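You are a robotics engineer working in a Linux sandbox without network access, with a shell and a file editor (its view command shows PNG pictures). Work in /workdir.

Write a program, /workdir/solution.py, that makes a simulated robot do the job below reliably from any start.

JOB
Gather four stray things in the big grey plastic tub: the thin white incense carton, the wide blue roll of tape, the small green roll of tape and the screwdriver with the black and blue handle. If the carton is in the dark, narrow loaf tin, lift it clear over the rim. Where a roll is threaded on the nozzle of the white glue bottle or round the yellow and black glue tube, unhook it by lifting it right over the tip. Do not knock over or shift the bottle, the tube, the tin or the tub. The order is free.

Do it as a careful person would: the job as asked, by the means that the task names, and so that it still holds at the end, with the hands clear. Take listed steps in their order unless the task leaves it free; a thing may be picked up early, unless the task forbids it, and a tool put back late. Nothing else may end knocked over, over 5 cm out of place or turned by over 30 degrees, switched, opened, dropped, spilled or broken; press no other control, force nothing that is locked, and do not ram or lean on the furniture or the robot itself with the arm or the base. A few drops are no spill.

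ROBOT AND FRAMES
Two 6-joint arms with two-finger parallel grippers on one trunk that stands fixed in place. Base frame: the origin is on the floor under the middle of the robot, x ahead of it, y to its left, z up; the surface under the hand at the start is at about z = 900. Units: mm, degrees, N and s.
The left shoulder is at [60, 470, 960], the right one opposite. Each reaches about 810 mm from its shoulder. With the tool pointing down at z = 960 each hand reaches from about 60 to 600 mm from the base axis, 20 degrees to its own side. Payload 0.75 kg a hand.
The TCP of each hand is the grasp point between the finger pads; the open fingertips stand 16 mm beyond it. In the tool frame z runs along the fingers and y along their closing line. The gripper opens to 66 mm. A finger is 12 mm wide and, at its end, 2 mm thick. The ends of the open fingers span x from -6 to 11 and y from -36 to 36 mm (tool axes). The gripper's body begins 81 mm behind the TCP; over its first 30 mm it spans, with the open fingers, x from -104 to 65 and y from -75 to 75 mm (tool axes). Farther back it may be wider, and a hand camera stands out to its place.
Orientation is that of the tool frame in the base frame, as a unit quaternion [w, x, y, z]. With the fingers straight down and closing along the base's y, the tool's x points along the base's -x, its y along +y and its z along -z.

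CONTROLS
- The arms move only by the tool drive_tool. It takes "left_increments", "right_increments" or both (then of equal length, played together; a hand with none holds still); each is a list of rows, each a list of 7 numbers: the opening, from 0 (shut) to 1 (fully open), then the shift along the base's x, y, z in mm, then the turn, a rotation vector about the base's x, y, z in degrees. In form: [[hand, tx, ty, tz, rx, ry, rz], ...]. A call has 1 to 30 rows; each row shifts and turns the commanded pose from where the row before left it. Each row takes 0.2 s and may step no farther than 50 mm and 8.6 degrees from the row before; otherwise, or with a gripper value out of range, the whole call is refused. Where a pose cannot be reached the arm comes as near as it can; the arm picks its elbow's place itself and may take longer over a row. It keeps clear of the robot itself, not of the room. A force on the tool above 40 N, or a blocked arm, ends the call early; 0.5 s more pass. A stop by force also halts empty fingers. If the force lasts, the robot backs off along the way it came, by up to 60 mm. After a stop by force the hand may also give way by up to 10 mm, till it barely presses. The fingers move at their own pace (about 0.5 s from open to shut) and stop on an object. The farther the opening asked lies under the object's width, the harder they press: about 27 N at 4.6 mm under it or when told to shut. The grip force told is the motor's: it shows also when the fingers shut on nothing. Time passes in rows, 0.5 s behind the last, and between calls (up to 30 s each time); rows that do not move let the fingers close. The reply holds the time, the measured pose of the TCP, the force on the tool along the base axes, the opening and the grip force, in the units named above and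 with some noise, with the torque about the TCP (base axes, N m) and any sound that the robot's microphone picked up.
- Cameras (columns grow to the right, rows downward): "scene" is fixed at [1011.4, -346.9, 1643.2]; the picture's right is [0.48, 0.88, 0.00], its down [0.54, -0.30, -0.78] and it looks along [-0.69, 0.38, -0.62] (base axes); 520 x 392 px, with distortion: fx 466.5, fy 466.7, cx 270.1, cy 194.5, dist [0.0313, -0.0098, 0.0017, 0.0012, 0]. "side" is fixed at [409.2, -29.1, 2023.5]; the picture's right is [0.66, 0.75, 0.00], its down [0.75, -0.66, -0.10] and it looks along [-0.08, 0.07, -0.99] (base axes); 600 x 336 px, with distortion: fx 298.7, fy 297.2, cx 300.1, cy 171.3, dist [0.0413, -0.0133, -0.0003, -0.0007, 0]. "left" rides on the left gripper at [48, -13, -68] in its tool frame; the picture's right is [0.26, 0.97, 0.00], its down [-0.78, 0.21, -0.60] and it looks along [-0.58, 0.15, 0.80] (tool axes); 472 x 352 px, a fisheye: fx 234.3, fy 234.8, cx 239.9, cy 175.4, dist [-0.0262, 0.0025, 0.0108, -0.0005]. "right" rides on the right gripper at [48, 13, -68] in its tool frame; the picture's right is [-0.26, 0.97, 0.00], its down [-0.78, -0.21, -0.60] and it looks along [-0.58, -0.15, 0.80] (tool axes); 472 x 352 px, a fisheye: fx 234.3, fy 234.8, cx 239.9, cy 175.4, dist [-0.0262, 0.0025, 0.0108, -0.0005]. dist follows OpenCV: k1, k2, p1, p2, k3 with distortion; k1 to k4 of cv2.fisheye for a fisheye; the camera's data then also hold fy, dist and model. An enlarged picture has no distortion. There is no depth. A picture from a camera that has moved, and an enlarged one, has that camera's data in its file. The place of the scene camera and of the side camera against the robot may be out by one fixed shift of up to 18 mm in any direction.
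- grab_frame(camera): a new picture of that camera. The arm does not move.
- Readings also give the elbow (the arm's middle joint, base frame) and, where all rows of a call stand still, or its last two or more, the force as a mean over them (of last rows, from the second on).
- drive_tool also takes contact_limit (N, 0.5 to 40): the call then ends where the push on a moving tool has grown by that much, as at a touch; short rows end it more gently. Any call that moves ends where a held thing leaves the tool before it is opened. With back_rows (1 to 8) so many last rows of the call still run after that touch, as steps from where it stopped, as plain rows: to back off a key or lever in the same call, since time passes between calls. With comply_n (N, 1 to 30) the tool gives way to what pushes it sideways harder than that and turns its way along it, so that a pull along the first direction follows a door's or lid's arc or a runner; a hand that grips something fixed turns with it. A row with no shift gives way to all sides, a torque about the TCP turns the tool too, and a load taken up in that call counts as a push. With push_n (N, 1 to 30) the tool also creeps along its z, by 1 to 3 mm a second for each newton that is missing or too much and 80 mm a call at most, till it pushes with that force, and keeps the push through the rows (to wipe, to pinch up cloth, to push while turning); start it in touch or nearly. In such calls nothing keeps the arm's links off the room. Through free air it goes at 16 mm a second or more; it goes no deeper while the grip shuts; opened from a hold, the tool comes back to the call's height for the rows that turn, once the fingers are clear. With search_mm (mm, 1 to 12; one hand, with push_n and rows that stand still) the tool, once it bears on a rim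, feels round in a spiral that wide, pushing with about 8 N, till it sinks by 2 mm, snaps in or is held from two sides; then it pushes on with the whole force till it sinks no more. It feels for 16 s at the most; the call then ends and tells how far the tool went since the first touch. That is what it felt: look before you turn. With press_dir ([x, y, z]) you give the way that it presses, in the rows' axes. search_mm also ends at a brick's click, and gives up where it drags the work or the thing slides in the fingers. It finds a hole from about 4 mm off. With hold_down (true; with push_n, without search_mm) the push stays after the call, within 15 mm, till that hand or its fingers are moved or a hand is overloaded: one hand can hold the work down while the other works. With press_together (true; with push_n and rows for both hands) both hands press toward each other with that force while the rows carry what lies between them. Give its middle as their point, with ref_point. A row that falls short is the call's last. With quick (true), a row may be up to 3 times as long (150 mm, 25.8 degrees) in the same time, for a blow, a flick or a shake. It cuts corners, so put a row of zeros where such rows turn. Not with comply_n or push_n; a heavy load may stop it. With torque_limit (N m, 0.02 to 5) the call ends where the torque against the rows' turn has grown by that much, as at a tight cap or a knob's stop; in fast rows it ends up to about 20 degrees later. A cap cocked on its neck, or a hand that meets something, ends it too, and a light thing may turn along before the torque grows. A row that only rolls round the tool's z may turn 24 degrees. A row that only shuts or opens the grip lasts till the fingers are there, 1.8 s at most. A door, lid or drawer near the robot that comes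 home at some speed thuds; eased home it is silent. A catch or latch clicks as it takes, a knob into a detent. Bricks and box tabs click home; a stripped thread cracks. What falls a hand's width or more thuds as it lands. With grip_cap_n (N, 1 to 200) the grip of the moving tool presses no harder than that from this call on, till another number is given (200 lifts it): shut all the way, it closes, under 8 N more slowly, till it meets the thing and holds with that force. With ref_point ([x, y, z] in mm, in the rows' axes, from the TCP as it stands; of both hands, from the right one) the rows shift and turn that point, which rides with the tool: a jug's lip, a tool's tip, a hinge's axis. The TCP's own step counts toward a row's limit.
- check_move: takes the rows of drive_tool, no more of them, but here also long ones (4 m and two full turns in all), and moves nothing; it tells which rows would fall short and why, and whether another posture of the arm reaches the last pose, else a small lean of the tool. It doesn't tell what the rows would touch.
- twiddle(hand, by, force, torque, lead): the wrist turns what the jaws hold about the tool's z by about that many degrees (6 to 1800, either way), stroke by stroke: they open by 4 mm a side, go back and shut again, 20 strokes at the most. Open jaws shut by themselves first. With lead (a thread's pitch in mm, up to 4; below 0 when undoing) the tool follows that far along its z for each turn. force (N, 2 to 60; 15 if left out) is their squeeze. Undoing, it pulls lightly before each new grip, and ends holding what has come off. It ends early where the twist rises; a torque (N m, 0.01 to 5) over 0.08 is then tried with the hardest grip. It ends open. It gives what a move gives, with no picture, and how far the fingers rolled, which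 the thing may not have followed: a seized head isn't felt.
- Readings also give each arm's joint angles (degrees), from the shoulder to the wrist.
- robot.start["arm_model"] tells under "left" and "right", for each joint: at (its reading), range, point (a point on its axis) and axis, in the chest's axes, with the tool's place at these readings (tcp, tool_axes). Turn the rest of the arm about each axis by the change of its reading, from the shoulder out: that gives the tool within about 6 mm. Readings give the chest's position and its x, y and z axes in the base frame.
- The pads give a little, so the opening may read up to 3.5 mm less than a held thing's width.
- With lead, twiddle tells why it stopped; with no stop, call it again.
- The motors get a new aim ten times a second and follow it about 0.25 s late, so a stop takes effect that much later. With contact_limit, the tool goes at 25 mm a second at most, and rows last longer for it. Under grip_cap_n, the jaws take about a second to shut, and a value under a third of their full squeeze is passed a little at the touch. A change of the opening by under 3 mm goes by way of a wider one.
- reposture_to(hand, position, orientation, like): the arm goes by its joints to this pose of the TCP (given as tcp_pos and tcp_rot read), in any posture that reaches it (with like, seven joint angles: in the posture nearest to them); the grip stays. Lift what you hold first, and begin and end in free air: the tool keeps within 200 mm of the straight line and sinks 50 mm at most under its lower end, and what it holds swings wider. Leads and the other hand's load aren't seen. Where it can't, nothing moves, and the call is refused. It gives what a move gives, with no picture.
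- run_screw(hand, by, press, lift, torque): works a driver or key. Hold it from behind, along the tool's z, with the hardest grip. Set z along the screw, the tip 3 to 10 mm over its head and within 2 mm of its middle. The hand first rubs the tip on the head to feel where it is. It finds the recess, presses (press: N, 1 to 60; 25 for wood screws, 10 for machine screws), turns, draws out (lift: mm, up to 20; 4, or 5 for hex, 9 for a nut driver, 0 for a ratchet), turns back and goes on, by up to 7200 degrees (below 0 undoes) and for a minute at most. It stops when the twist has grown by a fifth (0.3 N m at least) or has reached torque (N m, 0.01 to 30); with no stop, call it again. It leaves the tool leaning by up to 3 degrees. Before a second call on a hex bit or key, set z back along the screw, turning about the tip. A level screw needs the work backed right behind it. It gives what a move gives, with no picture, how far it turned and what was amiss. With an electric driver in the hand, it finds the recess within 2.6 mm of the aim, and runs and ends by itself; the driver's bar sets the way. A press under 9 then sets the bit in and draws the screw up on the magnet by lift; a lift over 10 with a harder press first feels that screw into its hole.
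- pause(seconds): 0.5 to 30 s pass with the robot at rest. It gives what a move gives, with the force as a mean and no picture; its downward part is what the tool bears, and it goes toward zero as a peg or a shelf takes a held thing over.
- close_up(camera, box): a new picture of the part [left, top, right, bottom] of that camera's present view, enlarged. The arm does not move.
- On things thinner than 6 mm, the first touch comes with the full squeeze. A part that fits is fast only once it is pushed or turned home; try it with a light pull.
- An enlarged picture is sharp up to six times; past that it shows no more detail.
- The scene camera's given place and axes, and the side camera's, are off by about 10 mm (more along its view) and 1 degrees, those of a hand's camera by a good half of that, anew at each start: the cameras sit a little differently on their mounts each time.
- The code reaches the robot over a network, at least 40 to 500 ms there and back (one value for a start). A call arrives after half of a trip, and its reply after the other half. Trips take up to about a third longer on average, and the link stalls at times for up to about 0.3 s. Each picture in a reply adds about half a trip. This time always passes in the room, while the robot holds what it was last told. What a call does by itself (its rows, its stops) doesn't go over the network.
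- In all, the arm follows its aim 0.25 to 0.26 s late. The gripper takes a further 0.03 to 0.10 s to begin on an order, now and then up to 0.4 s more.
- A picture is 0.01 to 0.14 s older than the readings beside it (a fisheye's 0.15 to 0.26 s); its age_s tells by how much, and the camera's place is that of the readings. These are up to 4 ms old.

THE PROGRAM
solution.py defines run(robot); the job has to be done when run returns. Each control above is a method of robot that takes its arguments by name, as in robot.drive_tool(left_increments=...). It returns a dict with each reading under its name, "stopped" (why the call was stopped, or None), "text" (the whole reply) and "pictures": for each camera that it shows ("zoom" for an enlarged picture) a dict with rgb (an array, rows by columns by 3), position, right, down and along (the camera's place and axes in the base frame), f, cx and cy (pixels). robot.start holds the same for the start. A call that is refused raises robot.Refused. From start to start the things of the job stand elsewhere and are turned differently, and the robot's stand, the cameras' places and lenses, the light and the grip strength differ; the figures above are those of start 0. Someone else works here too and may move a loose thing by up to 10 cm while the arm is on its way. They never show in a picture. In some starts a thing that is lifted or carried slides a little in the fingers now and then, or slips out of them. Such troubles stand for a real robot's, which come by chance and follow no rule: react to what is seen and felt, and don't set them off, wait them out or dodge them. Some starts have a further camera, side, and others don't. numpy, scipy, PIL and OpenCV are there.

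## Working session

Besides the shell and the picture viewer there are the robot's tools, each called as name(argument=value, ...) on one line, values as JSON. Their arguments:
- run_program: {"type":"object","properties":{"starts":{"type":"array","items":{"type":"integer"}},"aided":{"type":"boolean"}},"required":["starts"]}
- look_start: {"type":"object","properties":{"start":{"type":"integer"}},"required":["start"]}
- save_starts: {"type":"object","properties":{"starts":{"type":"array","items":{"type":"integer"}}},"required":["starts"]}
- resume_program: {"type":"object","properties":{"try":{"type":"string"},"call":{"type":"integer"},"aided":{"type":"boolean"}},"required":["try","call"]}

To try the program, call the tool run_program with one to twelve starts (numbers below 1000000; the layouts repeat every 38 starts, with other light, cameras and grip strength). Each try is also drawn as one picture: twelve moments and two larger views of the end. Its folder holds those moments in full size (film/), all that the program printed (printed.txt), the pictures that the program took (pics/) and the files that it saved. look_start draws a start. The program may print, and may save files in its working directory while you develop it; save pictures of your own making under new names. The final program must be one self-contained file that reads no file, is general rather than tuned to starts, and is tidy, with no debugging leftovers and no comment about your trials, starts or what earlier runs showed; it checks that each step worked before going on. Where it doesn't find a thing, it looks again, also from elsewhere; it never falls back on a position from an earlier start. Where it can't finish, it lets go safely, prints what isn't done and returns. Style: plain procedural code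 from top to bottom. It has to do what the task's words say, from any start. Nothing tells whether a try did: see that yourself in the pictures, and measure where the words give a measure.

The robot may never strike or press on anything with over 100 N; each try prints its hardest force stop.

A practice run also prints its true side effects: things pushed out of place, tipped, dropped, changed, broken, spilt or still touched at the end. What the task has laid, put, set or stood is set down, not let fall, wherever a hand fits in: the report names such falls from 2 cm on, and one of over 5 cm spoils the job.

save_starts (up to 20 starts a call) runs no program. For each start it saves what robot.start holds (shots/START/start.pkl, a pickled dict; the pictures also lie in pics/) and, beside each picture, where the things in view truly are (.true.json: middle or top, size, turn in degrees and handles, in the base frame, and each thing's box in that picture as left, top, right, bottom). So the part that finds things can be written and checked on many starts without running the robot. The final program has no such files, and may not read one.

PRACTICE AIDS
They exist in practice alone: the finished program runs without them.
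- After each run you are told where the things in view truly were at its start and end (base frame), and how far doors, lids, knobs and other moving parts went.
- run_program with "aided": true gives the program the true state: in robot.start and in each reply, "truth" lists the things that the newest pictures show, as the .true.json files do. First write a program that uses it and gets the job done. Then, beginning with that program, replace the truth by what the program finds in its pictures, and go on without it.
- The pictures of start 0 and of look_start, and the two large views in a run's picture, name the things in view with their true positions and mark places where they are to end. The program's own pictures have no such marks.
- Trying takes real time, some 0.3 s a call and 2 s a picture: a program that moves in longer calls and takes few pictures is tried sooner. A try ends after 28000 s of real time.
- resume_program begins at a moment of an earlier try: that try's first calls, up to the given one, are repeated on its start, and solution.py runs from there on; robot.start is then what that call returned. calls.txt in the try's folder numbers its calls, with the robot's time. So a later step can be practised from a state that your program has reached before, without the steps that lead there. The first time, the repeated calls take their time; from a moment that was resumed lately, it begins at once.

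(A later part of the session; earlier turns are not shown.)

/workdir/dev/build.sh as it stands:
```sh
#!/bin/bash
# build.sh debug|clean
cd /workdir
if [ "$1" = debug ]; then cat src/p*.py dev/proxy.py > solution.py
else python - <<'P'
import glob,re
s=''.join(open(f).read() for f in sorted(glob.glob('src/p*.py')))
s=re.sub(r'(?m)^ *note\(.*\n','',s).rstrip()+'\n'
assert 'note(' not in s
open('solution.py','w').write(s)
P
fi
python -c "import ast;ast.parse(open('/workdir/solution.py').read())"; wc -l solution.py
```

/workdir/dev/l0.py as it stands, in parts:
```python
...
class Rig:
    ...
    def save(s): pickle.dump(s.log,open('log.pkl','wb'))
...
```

```bash
cd /workdir && dev/build.sh clean && awk 'length>110{print FILENAME": "FNR": "length}' solution.py; cp solution.py dev/sol_030.py; cp solution.py /tmp/final_030.py; cp -r src /tmp/src_030; md5sum solution.py; grep -n "#" solution.py | cut -c1-150
```

```text
1433 solution.py
d9c5c73cadd1ac9c7387440971bd8a6c  solution.py
20:# ---------------------------------------------------------------- geometry of the arms
26:EASY_REACH = 575.0  # of the wrist from the shoulder; the elbow's least bend allows 23 more
107:# ---------------------------------------------------------------- moving the arms
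110:FAST, CARRY, STEADY, SLOW = 40, 25, 12, 5  # mm a row
204:# ---------------------------------------------------------------- pictures and self-calibration
206:# Spread of an arm's unknown errors: six joint offsets, shift and turn of its camera, and its sag.
363:# ---------------------------------------------------------------- looking over the bench
365:# Heading from the shoulder toward the middle, reach, height, tilt and spin of the tool.
450:# ---------------------------------------------------------------- finding things
452:BENCH, FLOOR = 900.0, 904.0  # heights of the bench and of the floors of tub and tin
456:ROLL_SIZE = {'green roll': (31, 20.5, 17, 19), 'blue roll': (56, 40.5, 38, 25)}  # radii, height
458:                   (46, 11.6), (53, 13.8), (60.5, 11.5), (63.5, 4.5)])  # radius along the screwdriver
460:WALLS = {'tub': ((242, 289), (246, 296)), 'tin': ((216, 96), (243, 123))}  # sizes at floor and rim
461:BOTTLE_SEAT = 1021.0  # height on which a roll rests on the bottle
462:# The layer and the height by which each of the things that stay is found, and the least score.
469:FLAT, ON_SIDE = np.eye(3), np.array([[1.0, 0, 0], [0, 0, -1], [0, 1, 0]])  # axes at heading 0
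488:    if thing.kind == 'carton':  # only the faces that look upward: the others are in shade
643:    if thing.kind == 'screwdriver':  # the hull bridges the handle's neck
759:        if kind == 'screwdriver':  # its handle looks much the same end for end
764:        for _ in range(2 if fit.score < SURE_SCORE[kind] else 0):  # it may lie aslant
773:    if kind in ROLL_SIZE and on_side(best.axes):  # spin it so that its y points up
779:# ---------------------------------------------------------------- room for the hand and its load
781:# Cuts through a finger: z, least and greatest x, inner and outer y beyond half the opening.
788:BOTTLE_STEPS = [(33, 1008), (27, 1015), (21, 1019), (14.5, 1048), (7, 1062), (4, 1075)]  # radius, top
894:# ---------------------------------------------------------------- planning grasps, places and ways
896:PAD = np.array([3.5, 0.0, 4.0])  # the middle of the fingers' hold, in the tool frame
897:TIP_GAP = 2.5  # how far the fingertips stay over what a thing lies on
898:OVER = 22.0  # how far a load passes over a rim or a tip
899:SAFE = 14.0  # more room than this is not sought
944:    # A roll that is pinched by its wall is drawn after the fingers, best off its peg's side, and
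945:    # farther where they lean and tip it.  Beside a peg there may be room for the fingertips only.
960:    rise = UP - axes[:, 1] * axes[2, 1]  # between the fingers
995:        snug = opening - width < 5  # such a thing is entered from the side, where it is round
1013:                # As the fingers shut, the thing takes on most of their lean.
1087:            tcp = over_base(tcp, axes, grasp.opening, FLOOR)  # a finger opening on the floor drags the tub
1139:# ---------------------------------------------------------------- keeping track of the bench
1142:TRIES = 5  # for each thing
1228:# ---------------------------------------------------------------- the hand's moves
1312:# ---------------------------------------------------------------- the job
```

run_program(starts=[114,115,116,117,118,119,120,121,122,123,124,125], aided=false)

```text
start 114: the program ran to its end; ended at 412 s after 213 calls; force stops 0; side effects: none; picture: runs/030_start114/film.png
truly, at the start (base frame, mm): incense box middle [349.0, 139.0, 911.0], turned -87.0 degrees; scrap tub middle [380.0, -100.0, 945.0], turned -90.0 degrees; insulating tape middle [454.0, -334.0, 1030.0], turned -115.0 degrees; masking tape middle [340.0, -357.0, 912.0], turned -90.0 degrees; bit screwdriver middle [572.0, 353.0, 914.0], turned 108.0 degrees; contact glue tube middle [330.0, -340.0, 975.0], turned -90.0 degrees; glue bottle middle [454.0, -334.0, 987.0], turned -115.0 degrees; loaf tin middle [365.0, 140.0, 935.0], turned 3.0 degrees; small heating element middle [655.0, 515.0, 934.0], turned 80.0 degrees
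truly, at the end (base frame, mm): incense box middle [334.0, -69.0, 911.0], turned -30.0 degrees; scrap tub middle [380.0, -100.0, 945.0], turned -90.0 degrees; insulating tape middle [441.0, -23.0, 913.0], turned -95.0 degrees; masking tape middle [364.0, -170.0, 916.0], turned 28.0 degrees; bit screwdriver middle [435.0, -117.0, 918.0], turned 30.0 degrees; contact glue tube middle [330.0, -340.0, 975.0], turned -90.0 degrees; glue bottle middle [454.0, -334.0, 987.0], turned -115.0 degrees; loaf tin middle [365.0, 140.0, 935.0], turned 3.0 degrees; support batten middle [555.0, -680.0, 922.0], turned -90.0 degrees; small heating element middle [655.0, 515.0, 934.0], turned 80.0 degrees
truly, parts that move: driver trigger slides from 0 (shut) to 8 (open) mm: -0 at the start, -0 to -0 on the way, -0 at the end; driver chuck turns from 0 (shut) to 360 (open) degrees: -0 at the start, -0 to -0 on the way, -0 at the end; direction switch slides from -4 (shut) to 4 (open) mm: -0 at the start, -0 to -0 on the way, -0 at the end; meter dial turns from 0 (shut) to 165 (open) degrees: 0 at the start, 0 to 0 on the way, 0 at the end; top tool drawer slides from 0 (shut) to 420 (open) mm: 0 at the start, 0 to 0 on the way, 0 at the end; second tool drawer slides from 0 (shut) to 420 (open) mm: 0 at the start, 0 to 0 on the way, 0 at the end
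blue roll: set down in the tub
screwdriver: set down in the tub
carton: set down in the tub
green roll: set down in the tub
All four things are in the tub.

start 115: the program ran to its end; ended at 554 s after 275 calls; force stops 0; side effects: none; picture: runs/030_start115/film.png
truly, at the start (base frame, mm): incense box middle [349.0, 195.0, 911.0], turned -90.0 degrees; scrap tub middle [380.0, -50.0, 945.0], turned -90.0 degrees; insulating tape middle [457.0, -336.0, 1030.0], turned 106.0 degrees; masking tape middle [340.0, -307.0, 912.0], turned -90.0 degrees; bit screwdriver middle [572.0, 403.0, 914.0], turned 108.0 degrees; contact glue tube middle [330.0, -290.0, 975.0], turned -90.0 degrees; glue bottle middle [457.0, -336.0, 987.0], turned 105.0 degrees; loaf tin middle [365.0, 195.0, 935.0], turned 0.0 degrees; small heating element middle [655.0, 565.0, 934.0], turned 80.0 degrees
truly, at the end (base frame, mm): incense box middle [362.0, -25.0, 911.0], turned -90.0 degrees; scrap tub middle [380.0, -50.0, 945.0], turned -90.0 degrees; insulating tape middle [451.0, -93.0, 913.0], turned 78.0 degrees; masking tape middle [341.0, -112.0, 916.0], turned 16.0 degrees; bit screwdriver middle [362.0, 36.0, 918.0], turned -103.0 degrees; contact glue tube middle [330.0, -290.0, 975.0], turned -90.0 degrees; glue bottle middle [457.0, -336.0, 987.0], turned 105.0 degrees; loaf tin middle [365.0, 195.0, 935.0], turned 0.0 degrees; support batten middle [555.0, -630.0, 922.0], turned -90.0 degrees; small heating element middle [655.0, 565.0, 934.0], turned 80.0 degrees; impact driver middle [740.0, 384.0, 1039.0], turned -67.0 degrees
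truly, parts that move: driver trigger slides from 0 (shut) to 8 (open) mm: -0 at the start, -0 to -0 on the way, -0 at the end; driver chuck turns from 0 (shut) to 360 (open) degrees: -0 at the start, -0 to -0 on the way, -0 at the end; meter dial turns from 0 (shut) to 165 (open) degrees: 0 at the start, 0 to 0 on the way, 0 at the end; direction switch slides from -4 (shut) to 4 (open) mm: -0 at the start, -0 to -0 on the way, -0 at the end; top tool drawer slides from 0 (shut) to 420 (open) mm: 0 at the start, 0 to 0 on the way, 0 at the end; second tool drawer slides from 0 (shut) to 420 (open) mm: 0 at the start, 0 to 0 on the way, 0 at the end; battery release button turns from 0 (shut) to 14 (open) degrees: -0 at the start, -0 to -0 on the way, -0 at the end
blue roll: set down in the tub
screwdriver: set down in the tub
carton: it is not where it was
carton: set down in the tub
green roll: set down in the tub
All four things are in the tub.

start 116: the program ran to its end; ended at 422 s after 213 calls; force stops 0; side effects: none; picture: runs/030_start116/film.png
truly, at the start (base frame, mm): incense box middle [377.0, 260.0, 911.0], turned 95.0 degrees; scrap tub middle [380.0, 0.0, 945.0], turned -90.0 degrees; insulating tape middle [455.0, -236.0, 1030.0], turned 122.0 degrees; masking tape middle [340.0, -257.0, 912.0], turned -90.0 degrees; bit screwdriver middle [572.0, 453.0, 914.0], turned 108.0 degrees; contact glue tube middle [330.0, -240.0, 975.0], turned -90.0 degrees; glue bottle middle [455.0, -236.0, 987.0], turned 121.0 degrees; loaf tin middle [361.0, 259.0, 935.0], turned -175.0 degrees; support batten middle [555.0, -580.0, 922.0], turned -90.0 degrees; flat bit middle [547.0, -353.0, 903.0], turned -50.0 degrees
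truly, at the end (base frame, mm): incense box middle [362.0, -37.0, 911.0], turned 66.0 degrees; scrap tub middle [380.0, 0.0, 945.0], turned -90.0 degrees; insulating tape middle [322.0, -81.0, 913.0], turned -50.0 degrees; masking tape middle [337.0, 69.0, 916.0], turned -71.0 degrees; bit screwdriver middle [445.0, -8.0, 918.0], turned 18.0 degrees; contact glue tube middle [330.0, -240.0, 975.0], turned -90.0 degrees; glue bottle middle [455.0, -236.0, 987.0], turned 121.0 degrees; loaf tin middle [361.0, 259.0, 935.0], turned -175.0 degrees; support batten middle [555.0, -580.0, 922.0], turned -90.0 degrees; impact driver middle [740.0, 434.0, 1039.0], turned -67.0 degrees
truly, parts that move: driver trigger slides from 0 (shut) to 8 (open) mm: -0 at the start, -0 to -0 on the way, -0 at the end; driver chuck turns from 0 (shut) to 360 (open) degrees: -0 at the start, -0 to -0 on the way, -0 at the end; direction switch slides from -4 (shut) to 4 (open) mm: -0 at the start, -0 to -0 on the way, -0 at the end; meter dial turns from 0 (shut) to 165 (open) degrees: 0 at the start, 0 to 0 on the way, 0 at the end; spare battery release button turns from 0 (shut) to 14 (open) degrees: -0 at the start, -0 to -0 on the way, -0 at the end; top tool drawer slides from 0 (shut) to 420 (open) mm: 0 at the start, 0 to 0 on the way, 0 at the end
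blue roll: set down in the tub
screwdriver: set down in the tub
carton: set down in the tub
green roll: set down in the tub
All four things are in the tub.

start 117: the program ran to its end; ended at 511 s after 270 calls; force stops 0; side effects: none; picture: runs/030_start117/film.png
truly, at the start (base frame, mm): incense box middle [349.0, 195.0, 911.0], turned -90.0 degrees; scrap tub middle [380.0, -50.0, 945.0], turned -90.0 degrees; insulating tape middle [459.0, -341.0, 1030.0], turned -124.0 degrees; masking tape middle [340.0, -307.0, 912.0], turned -90.0 degrees; bit screwdriver middle [572.0, 403.0, 914.0], turned 108.0 degrees; contact glue tube middle [330.0, -290.0, 975.0], turned -90.0 degrees; glue bottle middle [459.0, -341.0, 987.0], turned -124.0 degrees; loaf tin middle [365.0, 195.0, 935.0], turned 0.0 degrees; small heating element middle [655.0, 565.0, 934.0], turned 80.0 degrees
truly, at the end (base frame, mm): incense box middle [417.0, -8.0, 911.0], turned -151.0 degrees; scrap tub middle [380.0, -50.0, 945.0], turned -90.0 degrees; insulating tape middle [311.0, 30.0, 913.0], turned 9.0 degrees; masking tape middle [381.0, -124.0, 916.0], turned 82.0 degrees; bit screwdriver middle [338.0, -47.0, 919.0], turned -16.0 degrees; contact glue tube middle [330.0, -290.0, 975.0], turned -90.0 degrees; glue bottle middle [459.0, -341.0, 987.0], turned -124.0 degrees; loaf tin middle [365.0, 195.0, 935.0], turned 0.0 degrees; flat bit middle [547.0, -403.0, 903.0], turned -50.0 degrees; support batten middle [555.0, -630.0, 922.0], turned -90.0 degrees; cross bit middle [311.0, -129.0, 916.0], turned -16.0 degrees; small heating element middle [655.0, 565.0, 934.0], turned 80.0 degrees
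truly, parts that move: driver trigger slides from 0 (shut) to 8 (open) mm: -0 at the start, -0 to -0 on the way, -0 at the end; driver chuck turns from 0 (shut) to 360 (open) degrees: -0 at the start, -0 to -0 on the way, -0 at the end; direction switch slides from -4 (shut) to 4 (open) mm: -0 at the start, -0 to -0 on the way, -0 at the end; meter dial turns from 0 (shut) to 165 (open) degrees: 0 at the start, 0 to 0 on the way, 0 at the end; top tool drawer slides from 0 (shut) to 420 (open) mm: 0 at the start, 0 to 0 on the way, 0 at the end; second tool drawer slides from 0 (shut) to 420 (open) mm: 0 at the start, 0 to 0 on the way, 0 at the end
blue roll: set down in the tub
screwdriver: it is not seen where it was set down
carton: set down in the tub
green roll: set down in the tub
All four things are in the tub.

start 118: the program ran to its end; ended at 351 s after 216 calls; force stops 0; side effects: none; picture: runs/030_start118/film.png
truly, at the start (base frame, mm): incense box middle [349.0, 145.0, 911.0], turned -90.0 degrees; scrap tub middle [380.0, -100.0, 945.0], turned -90.0 degrees; insulating tape middle [437.0, -318.0, 1030.0], turned 80.0 degrees; masking tape middle [340.0, -357.0, 912.0], turned -90.0 degrees; bit screwdriver middle [572.0, 353.0, 914.0], turned 108.0 degrees; contact glue tube middle [330.0, -340.0, 975.0], turned -90.0 degrees; glue bottle middle [437.0, -318.0, 987.0], turned 79.0 degrees; loaf tin middle [365.0, 145.0, 935.0], turned 0.0 degrees; 13 amp fuse middle [527.0, -212.0, 903.0], turned -10.0 degrees; small heating element middle [655.0, 515.0, 934.0], turned 80.0 degrees
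truly, at the end (base frame, mm): incense box middle [334.0, -69.0, 911.0], turned 149.0 degrees; scrap tub middle [380.0, -100.0, 945.0], turned -90.0 degrees; insulating tape middle [444.0, -12.0, 913.0], turned 95.0 degrees; masking tape middle [365.0, -171.0, 916.0], turned 15.0 degrees; bit screwdriver middle [437.0, -118.0, 918.0], turned 28.0 degrees; contact glue tube middle [330.0, -340.0, 975.0], turned -90.0 degrees; glue bottle middle [437.0, -318.0, 987.0], turned 79.0 degrees; loaf tin middle [365.0, 145.0, 935.0], turned 0.0 degrees; support batten middle [555.0, -680.0, 922.0], turned -90.0 degrees; small heating element middle [655.0, 515.0, 934.0], turned 80.0 degrees; 13 amp fuse middle [527.0, -212.0, 903.0], turned -10.0 degrees
truly, parts that move: direction switch slides from -4 (shut) to 4 (open) mm: -0 at the start, -0 to -0 on the way, -0 at the end; driver trigger slides from 0 (shut) to 8 (open) mm: -0 at the start, -0 to -0 on the way, -0 at the end; driver chuck turns from 0 (shut) to 360 (open) degrees: -0 at the start, -0 to -0 on the way, -0 at the end; meter dial turns from 0 (shut) to 165 (open) degrees: 0 at the start, 0 to 0 on the way, 0 at the end; top tool drawer slides from 0 (shut) to 420 (open) mm: 0 at the start, 0 to 0 on the way, 0 at the end; battery release button turns from 0 (shut) to 14 (open) degrees: -0 at the start, -0 to -0 on the way, -0 at the end
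blue roll: set down in the tub
screwdriver: set down in the tub
carton: set down in the tub
green roll: set down in the tub
All four things are in the tub.

start 119: the program ran to its end; ended at 597 s after 274 calls; force stops 0; side effects: none; picture: runs/030_start119/film.png
truly, at the start (base frame, mm): incense box middle [399.0, 245.0, 911.0], turned -90.0 degrees; scrap tub middle [430.0, 0.0, 945.0], turned -90.0 degrees; insulating tape middle [495.0, -307.0, 1030.0], turned 85.0 degrees; masking tape middle [390.0, -257.0, 912.0], turned -90.0 degrees; bit screwdriver middle [622.0, 453.0, 914.0], turned 108.0 degrees; contact glue tube middle [380.0, -240.0, 975.0], turned -90.0 degrees; glue bottle middle [495.0, -307.0, 987.0], turned 85.0 degrees; loaf tin middle [415.0, 245.0, 935.0], turned 0.0 degrees; 13 amp fuse middle [577.0, -112.0, 903.0], turned -10.0 degrees
truly, at the end (base frame, mm): incense box middle [459.0, 43.0, 911.0], turned -150.0 degrees; scrap tub middle [430.0, 0.0, 945.0], turned -90.0 degrees; insulating tape middle [500.0, 88.0, 913.0], turned 105.0 degrees; masking tape middle [421.0, -71.0, 916.0], turned -159.0 degrees; bit screwdriver middle [366.0, 10.0, 918.0], turned -19.0 degrees; contact glue tube middle [380.0, -240.0, 975.0], turned -90.0 degrees; glue bottle middle [495.0, -307.0, 987.0], turned 85.0 degrees; loaf tin middle [415.0, 245.0, 935.0], turned 0.0 degrees; support batten middle [605.0, -580.0, 922.0], turned -90.0 degrees; flat bit middle [597.0, -353.0, 903.0], turned -50.0 degrees
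truly, parts that move: direction switch slides from -4 (shut) to 4 (open) mm: -0 at the start, -0 to -0 on the way, -0 at the end; driver trigger slides from 0 (shut) to 8 (open) mm: -0 at the start, -0 to -0 on the way, -0 at the end; driver chuck turns from 0 (shut) to 360 (open) degrees: -0 at the start, -0 to -0 on the way, -0 at the end; meter dial turns from 0 (shut) to 165 (open) degrees: 0 at the start, 0 to 0 on the way, 0 at the end; top tool drawer slides from 0 (shut) to 420 (open) mm: 0 at the start, 0 to 0 on the way, 0 at the end; second tool drawer slides from 0 (shut) to 420 (open) mm: 0 at the start, 0 to 0 on the way, 0 at the end; battery release button turns from 0 (shut) to 14 (open) degrees: -0 at the start, -0 to -0 on the way, -0 at the end
blue roll: it is not where it was
blue roll: set down in the tub
screwdriver: set down in the tub
carton: set down in the tub
green roll: set down in the tub
All four things are in the tub.

start 120: the program ran to its end; ended at 584 s after 275 calls; force stops 0; side effects: none; picture: runs/030_start120/film.png
truly, at the start (base frame, mm): incense box middle [352.0, 231.0, 911.0], turned -91.0 degrees; scrap tub middle [380.0, 0.0, 945.0], turned -90.0 degrees; insulating tape middle [451.0, -303.0, 1030.0], turned 75.0 degrees; masking tape middle [340.0, -257.0, 912.0], turned -90.0 degrees; bit screwdriver middle [572.0, 453.0, 914.0], turned 108.0 degrees; contact glue tube middle [330.0, -240.0, 975.0], turned -90.0 degrees; glue bottle middle [451.0, -303.0, 987.0], turned 75.0 degrees; loaf tin middle [368.0, 231.0, 935.0], turned -1.0 degrees; middle batten screw middle [555.0, -580.0, 932.0], turned -90.0 degrees; support batten middle [555.0, -580.0, 922.0], turned -90.0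 degrees; flat bit middle [547.0, -353.0, 903.0], turned -50.0 degrees
truly, at the end (base frame, mm): incense box middle [399.0, 82.0, 911.0], turned 66.0 degrees; scrap tub middle [380.0, 0.0, 945.0], turned -90.0 degrees; insulating tape middle [319.0, -46.0, 913.0], turned -110.0 degrees; masking tape middle [428.0, -64.0, 916.0], turned -108.0 degrees; bit screwdriver middle [398.0, 28.0, 918.0], turned 78.0 degrees; contact glue tube middle [330.0, -240.0, 975.0], turned -90.0 degrees; glue bottle middle [451.0, -303.0, 987.0], turned 75.0 degrees; loaf tin middle [368.0, 231.0, 935.0], turned -1.0 degrees; middle batten screw middle [555.0, -580.0, 932.0], turned -90.0 degrees; support batten middle [555.0, -580.0, 922.0], turned -90.0 degrees; flat bit middle [547.0, -353.0, 903.0], turned -50.0 degrees; impact driver middle [740.0, 434.0, 1039.0], turned -67.0 degrees
truly, parts that move: direction switch slides from -4 (shut) to 4 (open) mm: -0 at the start, -0 to -0 on the way, -0 at the end; driver trigger slides from 0 (shut) to 8 (open) mm: -0 at the start, -0 to -0 on the way, -0 at the end; driver chuck turns from 0 (shut) to 360 (open) degrees: -0 at the start, -0 to -0 on the way, -0 at the end; meter dial turns from 0 (shut) to 165 (open) degrees: 0 at the start, 0 to 0 on the way, 0 at the end; spare battery release button turns from 0 (shut) to 14 (open) degrees: -0 at the start, -0 to -0 on the way, -0 at the end; top tool drawer slides from 0 (shut) to 420 (open) mm: 0 at the start, 0 to 0 on the way, 0 at the end; second tool drawer slides from 0 (shut) to 420 (open) mm: 0 at the start, 0 to 0 on the way, 0 at the end; battery release button turns from 0 (shut) to 14 (open) degrees: -0 at the start, -0 to -0 on the way, -0 at the end
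blue roll: it is not where it was
blue roll: set down in the tub
screwdriver: set down in the tub
carton: set down in the tub
green roll: set down in the tub
All four things are in the tub.

start 121: the program ran to its end; ended at 386 s after 217 calls; force stops 0; side effects: none; picture: runs/030_start121/film.png
truly, at the start (base frame, mm): incense box middle [449.0, 245.0, 911.0], turned -90.0 degrees; scrap tub middle [480.0, 0.0, 945.0], turned -90.0 degrees; insulating tape middle [548.0, -206.0, 1030.0], turned -119.0 degrees; masking tape middle [440.0, -257.0, 912.0], turned -90.0 degrees; bit screwdriver middle [672.0, 453.0, 914.0], turned 108.0 degrees; contact glue tube middle [430.0, -240.0, 975.0], turned -90.0 degrees; glue bottle middle [548.0, -206.0, 987.0], turned -119.0 degrees; loaf tin middle [465.0, 245.0, 935.0], turned 0.0 degrees; support batten middle [655.0, -580.0, 922.0], turned -90.0 degrees; flat bit middle [647.0, -353.0, 903.0], turned -50.0 degrees
truly, at the end (base frame, mm): incense box middle [481.0, 26.0, 911.0], turned -102.0 degrees; scrap tub middle [480.0, 0.0, 945.0], turned -90.0 degrees; insulating tape middle [438.0, -32.0, 913.0], turned -21.0 degrees; masking tape middle [532.0, -75.0, 916.0], turned 143.0 degrees; bit screwdriver middle [493.0, 92.0, 918.0], turned 101.0 degrees; contact glue tube middle [430.0, -240.0, 975.0], turned -90.0 degrees; glue bottle middle [548.0, -206.0, 987.0], turned -119.0 degrees; loaf tin middle [465.0, 245.0, 935.0], turned 0.0 degrees; support batten middle [655.0, -580.0, 922.0], turned -90.0 degrees
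truly, parts that move: direction switch slides from -4 (shut) to 4 (open) mm: -0 at the start, -0 to -0 on the way, -0 at the end; driver trigger slides from 0 (shut) to 8 (open) mm: -0 at the start, -0 to -0 on the way, -0 at the end; meter dial turns from 0 (shut) to 165 (open) degrees: 0 at the start, 0 to 0 on the way, 0 at the end; top tool drawer slides from 0 (shut) to 420 (open) mm: 0 at the start, 0 to 0 on the way, 0 at the end; driver chuck turns from 0 (shut) to 360 (open) degrees: -0 at the start, -0 to -0 on the way, -0 at the end
blue roll: set down in the tub
screwdriver: set down in the tub
carton: set down in the tub
green roll: set down in the tub
All four things are in the tub.

start 122: the program ran to its end; ended at 375 s after 214 calls; force stops 0; side effects: none; picture: runs/030_start122/film.png
truly, at the start (base frame, mm): incense box middle [349.0, 195.0, 911.0], turned -90.0 degrees; scrap tub middle [380.0, -50.0, 945.0], turned -90.0 degrees; insulating tape middle [460.0, -316.0, 1030.0], turned -90.0 degrees; masking tape middle [340.0, -307.0, 912.0], turned -90.0 degrees; bit screwdriver middle [572.0, 403.0, 914.0], turned 108.0 degrees; contact glue tube middle [330.0, -290.0, 975.0], turned -90.0 degrees; glue bottle middle [460.0, -316.0, 987.0], turned -90.0 degrees; loaf tin middle [365.0, 195.0, 935.0], turned 0.0 degrees; support batten middle [555.0, -630.0, 922.0], turned -90.0 degrees; red lead plug middle [623.0, 158.0, 943.0], turned -90.0 degrees; black lead plug middle [623.0, 182.0, 943.0], turned -90.0 degrees
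truly, at the end (base frame, mm): incense box middle [344.0, -4.0, 911.0], turned -42.0 degrees; scrap tub middle [380.0, -50.0, 945.0], turned -90.0 degrees; insulating tape middle [312.0, 39.0, 913.0], turned 33.0 degrees; masking tape middle [346.0, -121.0, 916.0], turned 3.0 degrees; bit screwdriver middle [448.0, -49.0, 919.0], turned 18.0 degrees; contact glue tube middle [330.0, -290.0, 975.0], turned -90.0 degrees; glue bottle middle [460.0, -316.0, 987.0], turned -90.0 degrees; loaf tin middle [365.0, 195.0, 935.0], turned 0.0 degrees; support batten middle [555.0, -630.0, 922.0], turned -90.0 degrees; small heating element middle [655.0, 565.0, 934.0], turned 80.0 degrees
truly, parts that move: direction switch slides from -4 (shut) to 4 (open) mm: -0 at the start, -0 to -0 on the way, -0 at the end; driver trigger slides from 0 (shut) to 8 (open) mm: -0 at the start, -0 to -0 on the way, -0 at the end; driver chuck turns from 0 (shut) to 360 (open) degrees: -0 at the start, -0 to -0 on the way, -0 at the end; meter dial turns from 0 (shut) to 165 (open) degrees: 0 at the start, 0 to 0 on the way, 0 at the end; top tool drawer slides from 0 (shut) to 420 (open) mm: 0 at the start, 0 to 0 on the way, 0 at the end; battery release button turns from 0 (shut) to 14 (open) degrees: -0 at the start, -0 to -0 on the way, -0 at the end
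blue roll: set down in the tub
screwdriver: set down in the tub
carton: set down in the tub
green roll: set down in the tub
All four things are in the tub.

start 123: the program ran to its end; ended at 413 s after 216 calls; force stops 0; side effects: none; picture: runs/030_start123/film.png
truly, at the start (base frame, mm): incense box middle [449.0, 195.0, 911.0], turned -90.0 degrees; scrap tub middle [480.0, -50.0, 945.0], turned -90.0 degrees; insulating tape middle [542.0, -278.0, 1030.0], turned 92.0 degrees; masking tape middle [440.0, -307.0, 912.0], turned -90.0 degrees; bit screwdriver middle [672.0, 403.0, 914.0], turned 108.0 degrees; contact glue tube middle [430.0, -290.0, 975.0], turned -90.0 degrees; glue bottle middle [542.0, -278.0, 987.0], turned 91.0 degrees; loaf tin middle [465.0, 195.0, 935.0], turned 0.0 degrees
truly, at the end (base frame, mm): incense box middle [430.0, -32.0, 911.0], turned 162.0 degrees; scrap tub middle [479.0, -50.0, 945.0], turned -90.0 degrees; insulating tape middle [453.0, -149.0, 913.0], turned -20.0 degrees; masking tape middle [533.0, 18.0, 916.0], turned -132.0 degrees; bit screwdriver middle [515.0, -113.0, 919.0], turned 53.0 degrees; contact glue tube middle [430.0, -290.0, 975.0], turned -90.0 degrees; glue bottle middle [542.0, -278.0, 987.0], turned 91.0 degrees; loaf tin middle [465.0, 195.0, 935.0], turned 0.0 degrees
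truly, parts that move: driver trigger slides from 0 (shut) to 8 (open) mm: -0 at the start, -0 to -0 on the way, -0 at the end; direction switch slides from -4 (shut) to 4 (open) mm: -0 at the start, -0 to -0 on the way, -0 at the end; driver chuck turns from 0 (shut) to 360 (open) degrees: -0 at the start, -0 to -0 on the way, -0 at the end; meter dial turns from 0 (shut) to 165 (open) degrees: 0 at the start, 0 to 0 on the way, 0 at the end; top tool drawer slides from 0 (shut) to 420 (open) mm: 0 at the start, 0 to 0 on the way, 0 at the end; battery release button turns from 0 (shut) to 14 (open) degrees: -0 at the start, -0 to -0 on the way, -0 at the end
blue roll: set down in the tub
screwdriver: set down in the tub
carton: set down in the tub
green roll: set down in the tub
All four things are in the tub.

start 124: the program ran to its end; ended at 410 s after 215 calls; force stops 0; side effects: none; picture: runs/030_start124/film.png
truly, at the start (base frame, mm): incense box middle [399.0, 195.0, 911.0], turned -90.0 degrees; scrap tub middle [430.0, -50.0, 945.0], turned -90.0 degrees; insulating tape middle [513.0, -296.0, 1030.0], turned -178.0 degrees; masking tape middle [390.0, -307.0, 912.0], turned -90.0 degrees; bit screwdriver middle [622.0, 403.0, 914.0], turned 108.0 degrees; contact glue tube middle [380.0, -290.0, 975.0], turned -90.0 degrees; glue bottle middle [513.0, -296.0, 987.0], turned -179.0 degrees; loaf tin middle [415.0, 195.0, 935.0], turned 0.0 degrees; 13 amp fuse middle [577.0, -162.0, 903.0], turned -10.0 degrees
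truly, at the end (base frame, mm): incense box middle [429.0, 4.0, 911.0], turned -126.0 degrees; scrap tub middle [430.0, -50.0, 945.0], turned -90.0 degrees; insulating tape middle [494.0, 29.0, 913.0], turned -154.0 degrees; masking tape middle [476.0, -124.0, 916.0], turned 135.0 degrees; bit screwdriver middle [376.0, -93.0, 919.0], turned -18.0 degrees; contact glue tube middle [380.0, -290.0, 975.0], turned -90.0 degrees; glue bottle middle [513.0, -296.0, 987.0], turned -179.0 degrees; loaf tin middle [415.0, 195.0, 935.0], turned 0.0 degrees; flat bit middle [597.0, -403.0, 903.0], turned -50.0 degrees; support batten middle [605.0, -630.0, 922.0], turned -90.0 degrees
truly, parts that move: driver trigger slides from 0 (shut) to 8 (open) mm: -0 at the start, -0 to -0 on the way, -0 at the end; driver chuck turns from 0 (shut) to 360 (open) degrees: -0 at the start, -0 to -0 on the way, -0 at the end; direction switch slides from -4 (shut) to 4 (open) mm: -0 at the start, -0 to -0 on the way, -0 at the end; meter dial turns from 0 (shut) to 165 (open) degrees: 0 at the start, 0 to 0 on the way, 0 at the end; top tool drawer slides from 0 (shut) to 420 (open) mm: 0 at the start, 0 to 0 on the way, 0 at the end
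blue roll: set down in the tub
screwdriver: set down in the tub
carton: set down in the tub
green roll: set down in the tub
All four things are in the tub.

start 125: the program ran to its end; ended at 486 s after 271 calls; force stops 0; side effects: none; picture: runs/030_start125/film.png
truly, at the start (base frame, mm): incense box middle [461.0, 147.0, 911.0], turned 80.0 degrees; scrap tub middle [480.0, -100.0, 945.0], turned -90.0 degrees; insulating tape middle [555.0, -371.0, 1030.0], turned -94.0 degrees; masking tape middle [440.0, -357.0, 912.0], turned -90.0 degrees; bit screwdriver middle [672.0, 353.0, 914.0], turned 108.0 degrees; contact glue tube middle [430.0, -340.0, 975.0], turned -90.0 degrees; glue bottle middle [555.0, -371.0, 987.0], turned -94.0 degrees; loaf tin middle [445.0, 150.0, 935.0], turned 170.0 degrees; 13 amp fuse middle [627.0, -212.0, 903.0], turned -10.0 degrees
truly, at the end (base frame, mm): incense box middle [433.0, -117.0, 911.0], turned -6.0 degrees; scrap tub middle [480.0, -100.0, 945.0], turned -90.0 degrees; insulating tape middle [559.0, -129.0, 913.0], turned -95.0 degrees; masking tape middle [533.0, -26.0, 916.0], turned -67.0 degrees; bit screwdriver middle [518.0, -162.0, 919.0], turned 54.0 degrees; contact glue tube middle [430.0, -340.0, 975.0], turned -90.0 degrees; glue bottle middle [555.0, -371.0, 987.0], turned -94.0 degrees; loaf tin middle [445.0, 150.0, 935.0], turned 170.0 degrees; flat bit middle [647.0, -453.0, 903.0], turned -50.0 degrees
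truly, parts that move: direction switch slides from -4 (shut) to 4 (open) mm: -0 at the start, -0 to -0 on the way, -0 at the end; driver trigger slides from 0 (shut) to 8 (open) mm: -0 at the start, -0 to -0 on the way, -0 at the end; meter dial turns from 0 (shut) to 165 (open) degrees: 0 at the start, 0 to 0 on the way, 0 at the end; top tool drawer slides from 0 (shut) to 420 (open) mm: 0 at the start, 0 to 0 on the way, 0 at the end; second tool drawer slides from 0 (shut) to 420 (open) mm: 0 at the start, 0 to 0 on the way, 0 at the end; battery release button turns from 0 (shut) to 14 (open) degrees: -0 at the start, -0 to -0 on the way, -0 at the end
blue roll: it is not where it was
blue roll: set down in the tub
screwdriver: set down in the tub
carton: set down in the tub
green roll: set down in the tub
All four things are in the tub.
```

```bash
cd /workdir && python - <<'P'
from PIL import Image, ImageDraw
import glob
im=Image.new('RGB',(4*330,3*250))
for i,s in enumerate(range(114,126)):
    f=sorted(glob.glob(f'runs/030_start{s}/film/*.png'))[-1]
    t=Image.open(f).convert('RGB'); w,h=t.size
    t=t.crop((int(w*.22),int(h*.15),int(w*.82),int(h*.85))).resize((330,250)); ImageDraw.Draw(t).text((4,4),str(s),fill='yellow')
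    im.paste(t,(330*(i%4),250*(i//4)))
im.save('view/ends_030.png')
fs=[f for f in sorted(glob.glob('runs/030_start117/pics/*.png'))]
print([f.split('/')[-1] for f in fs[42:54]])
im=Image.new('RGB',(472*2,352))
for j,f in enumerate(fs[48:50]): im.paste(Image.open(f),(472*j,0))
im.save('view/s117.png')
P
```

```text
['094_right.png', '102_left.png', '104_left.png', '110_left.png', '113_left.png', '117_left.png', '121_left.png', '131_left.png', '138_left.png', '139_right.png', '141_left.png', '142_right.png']
```

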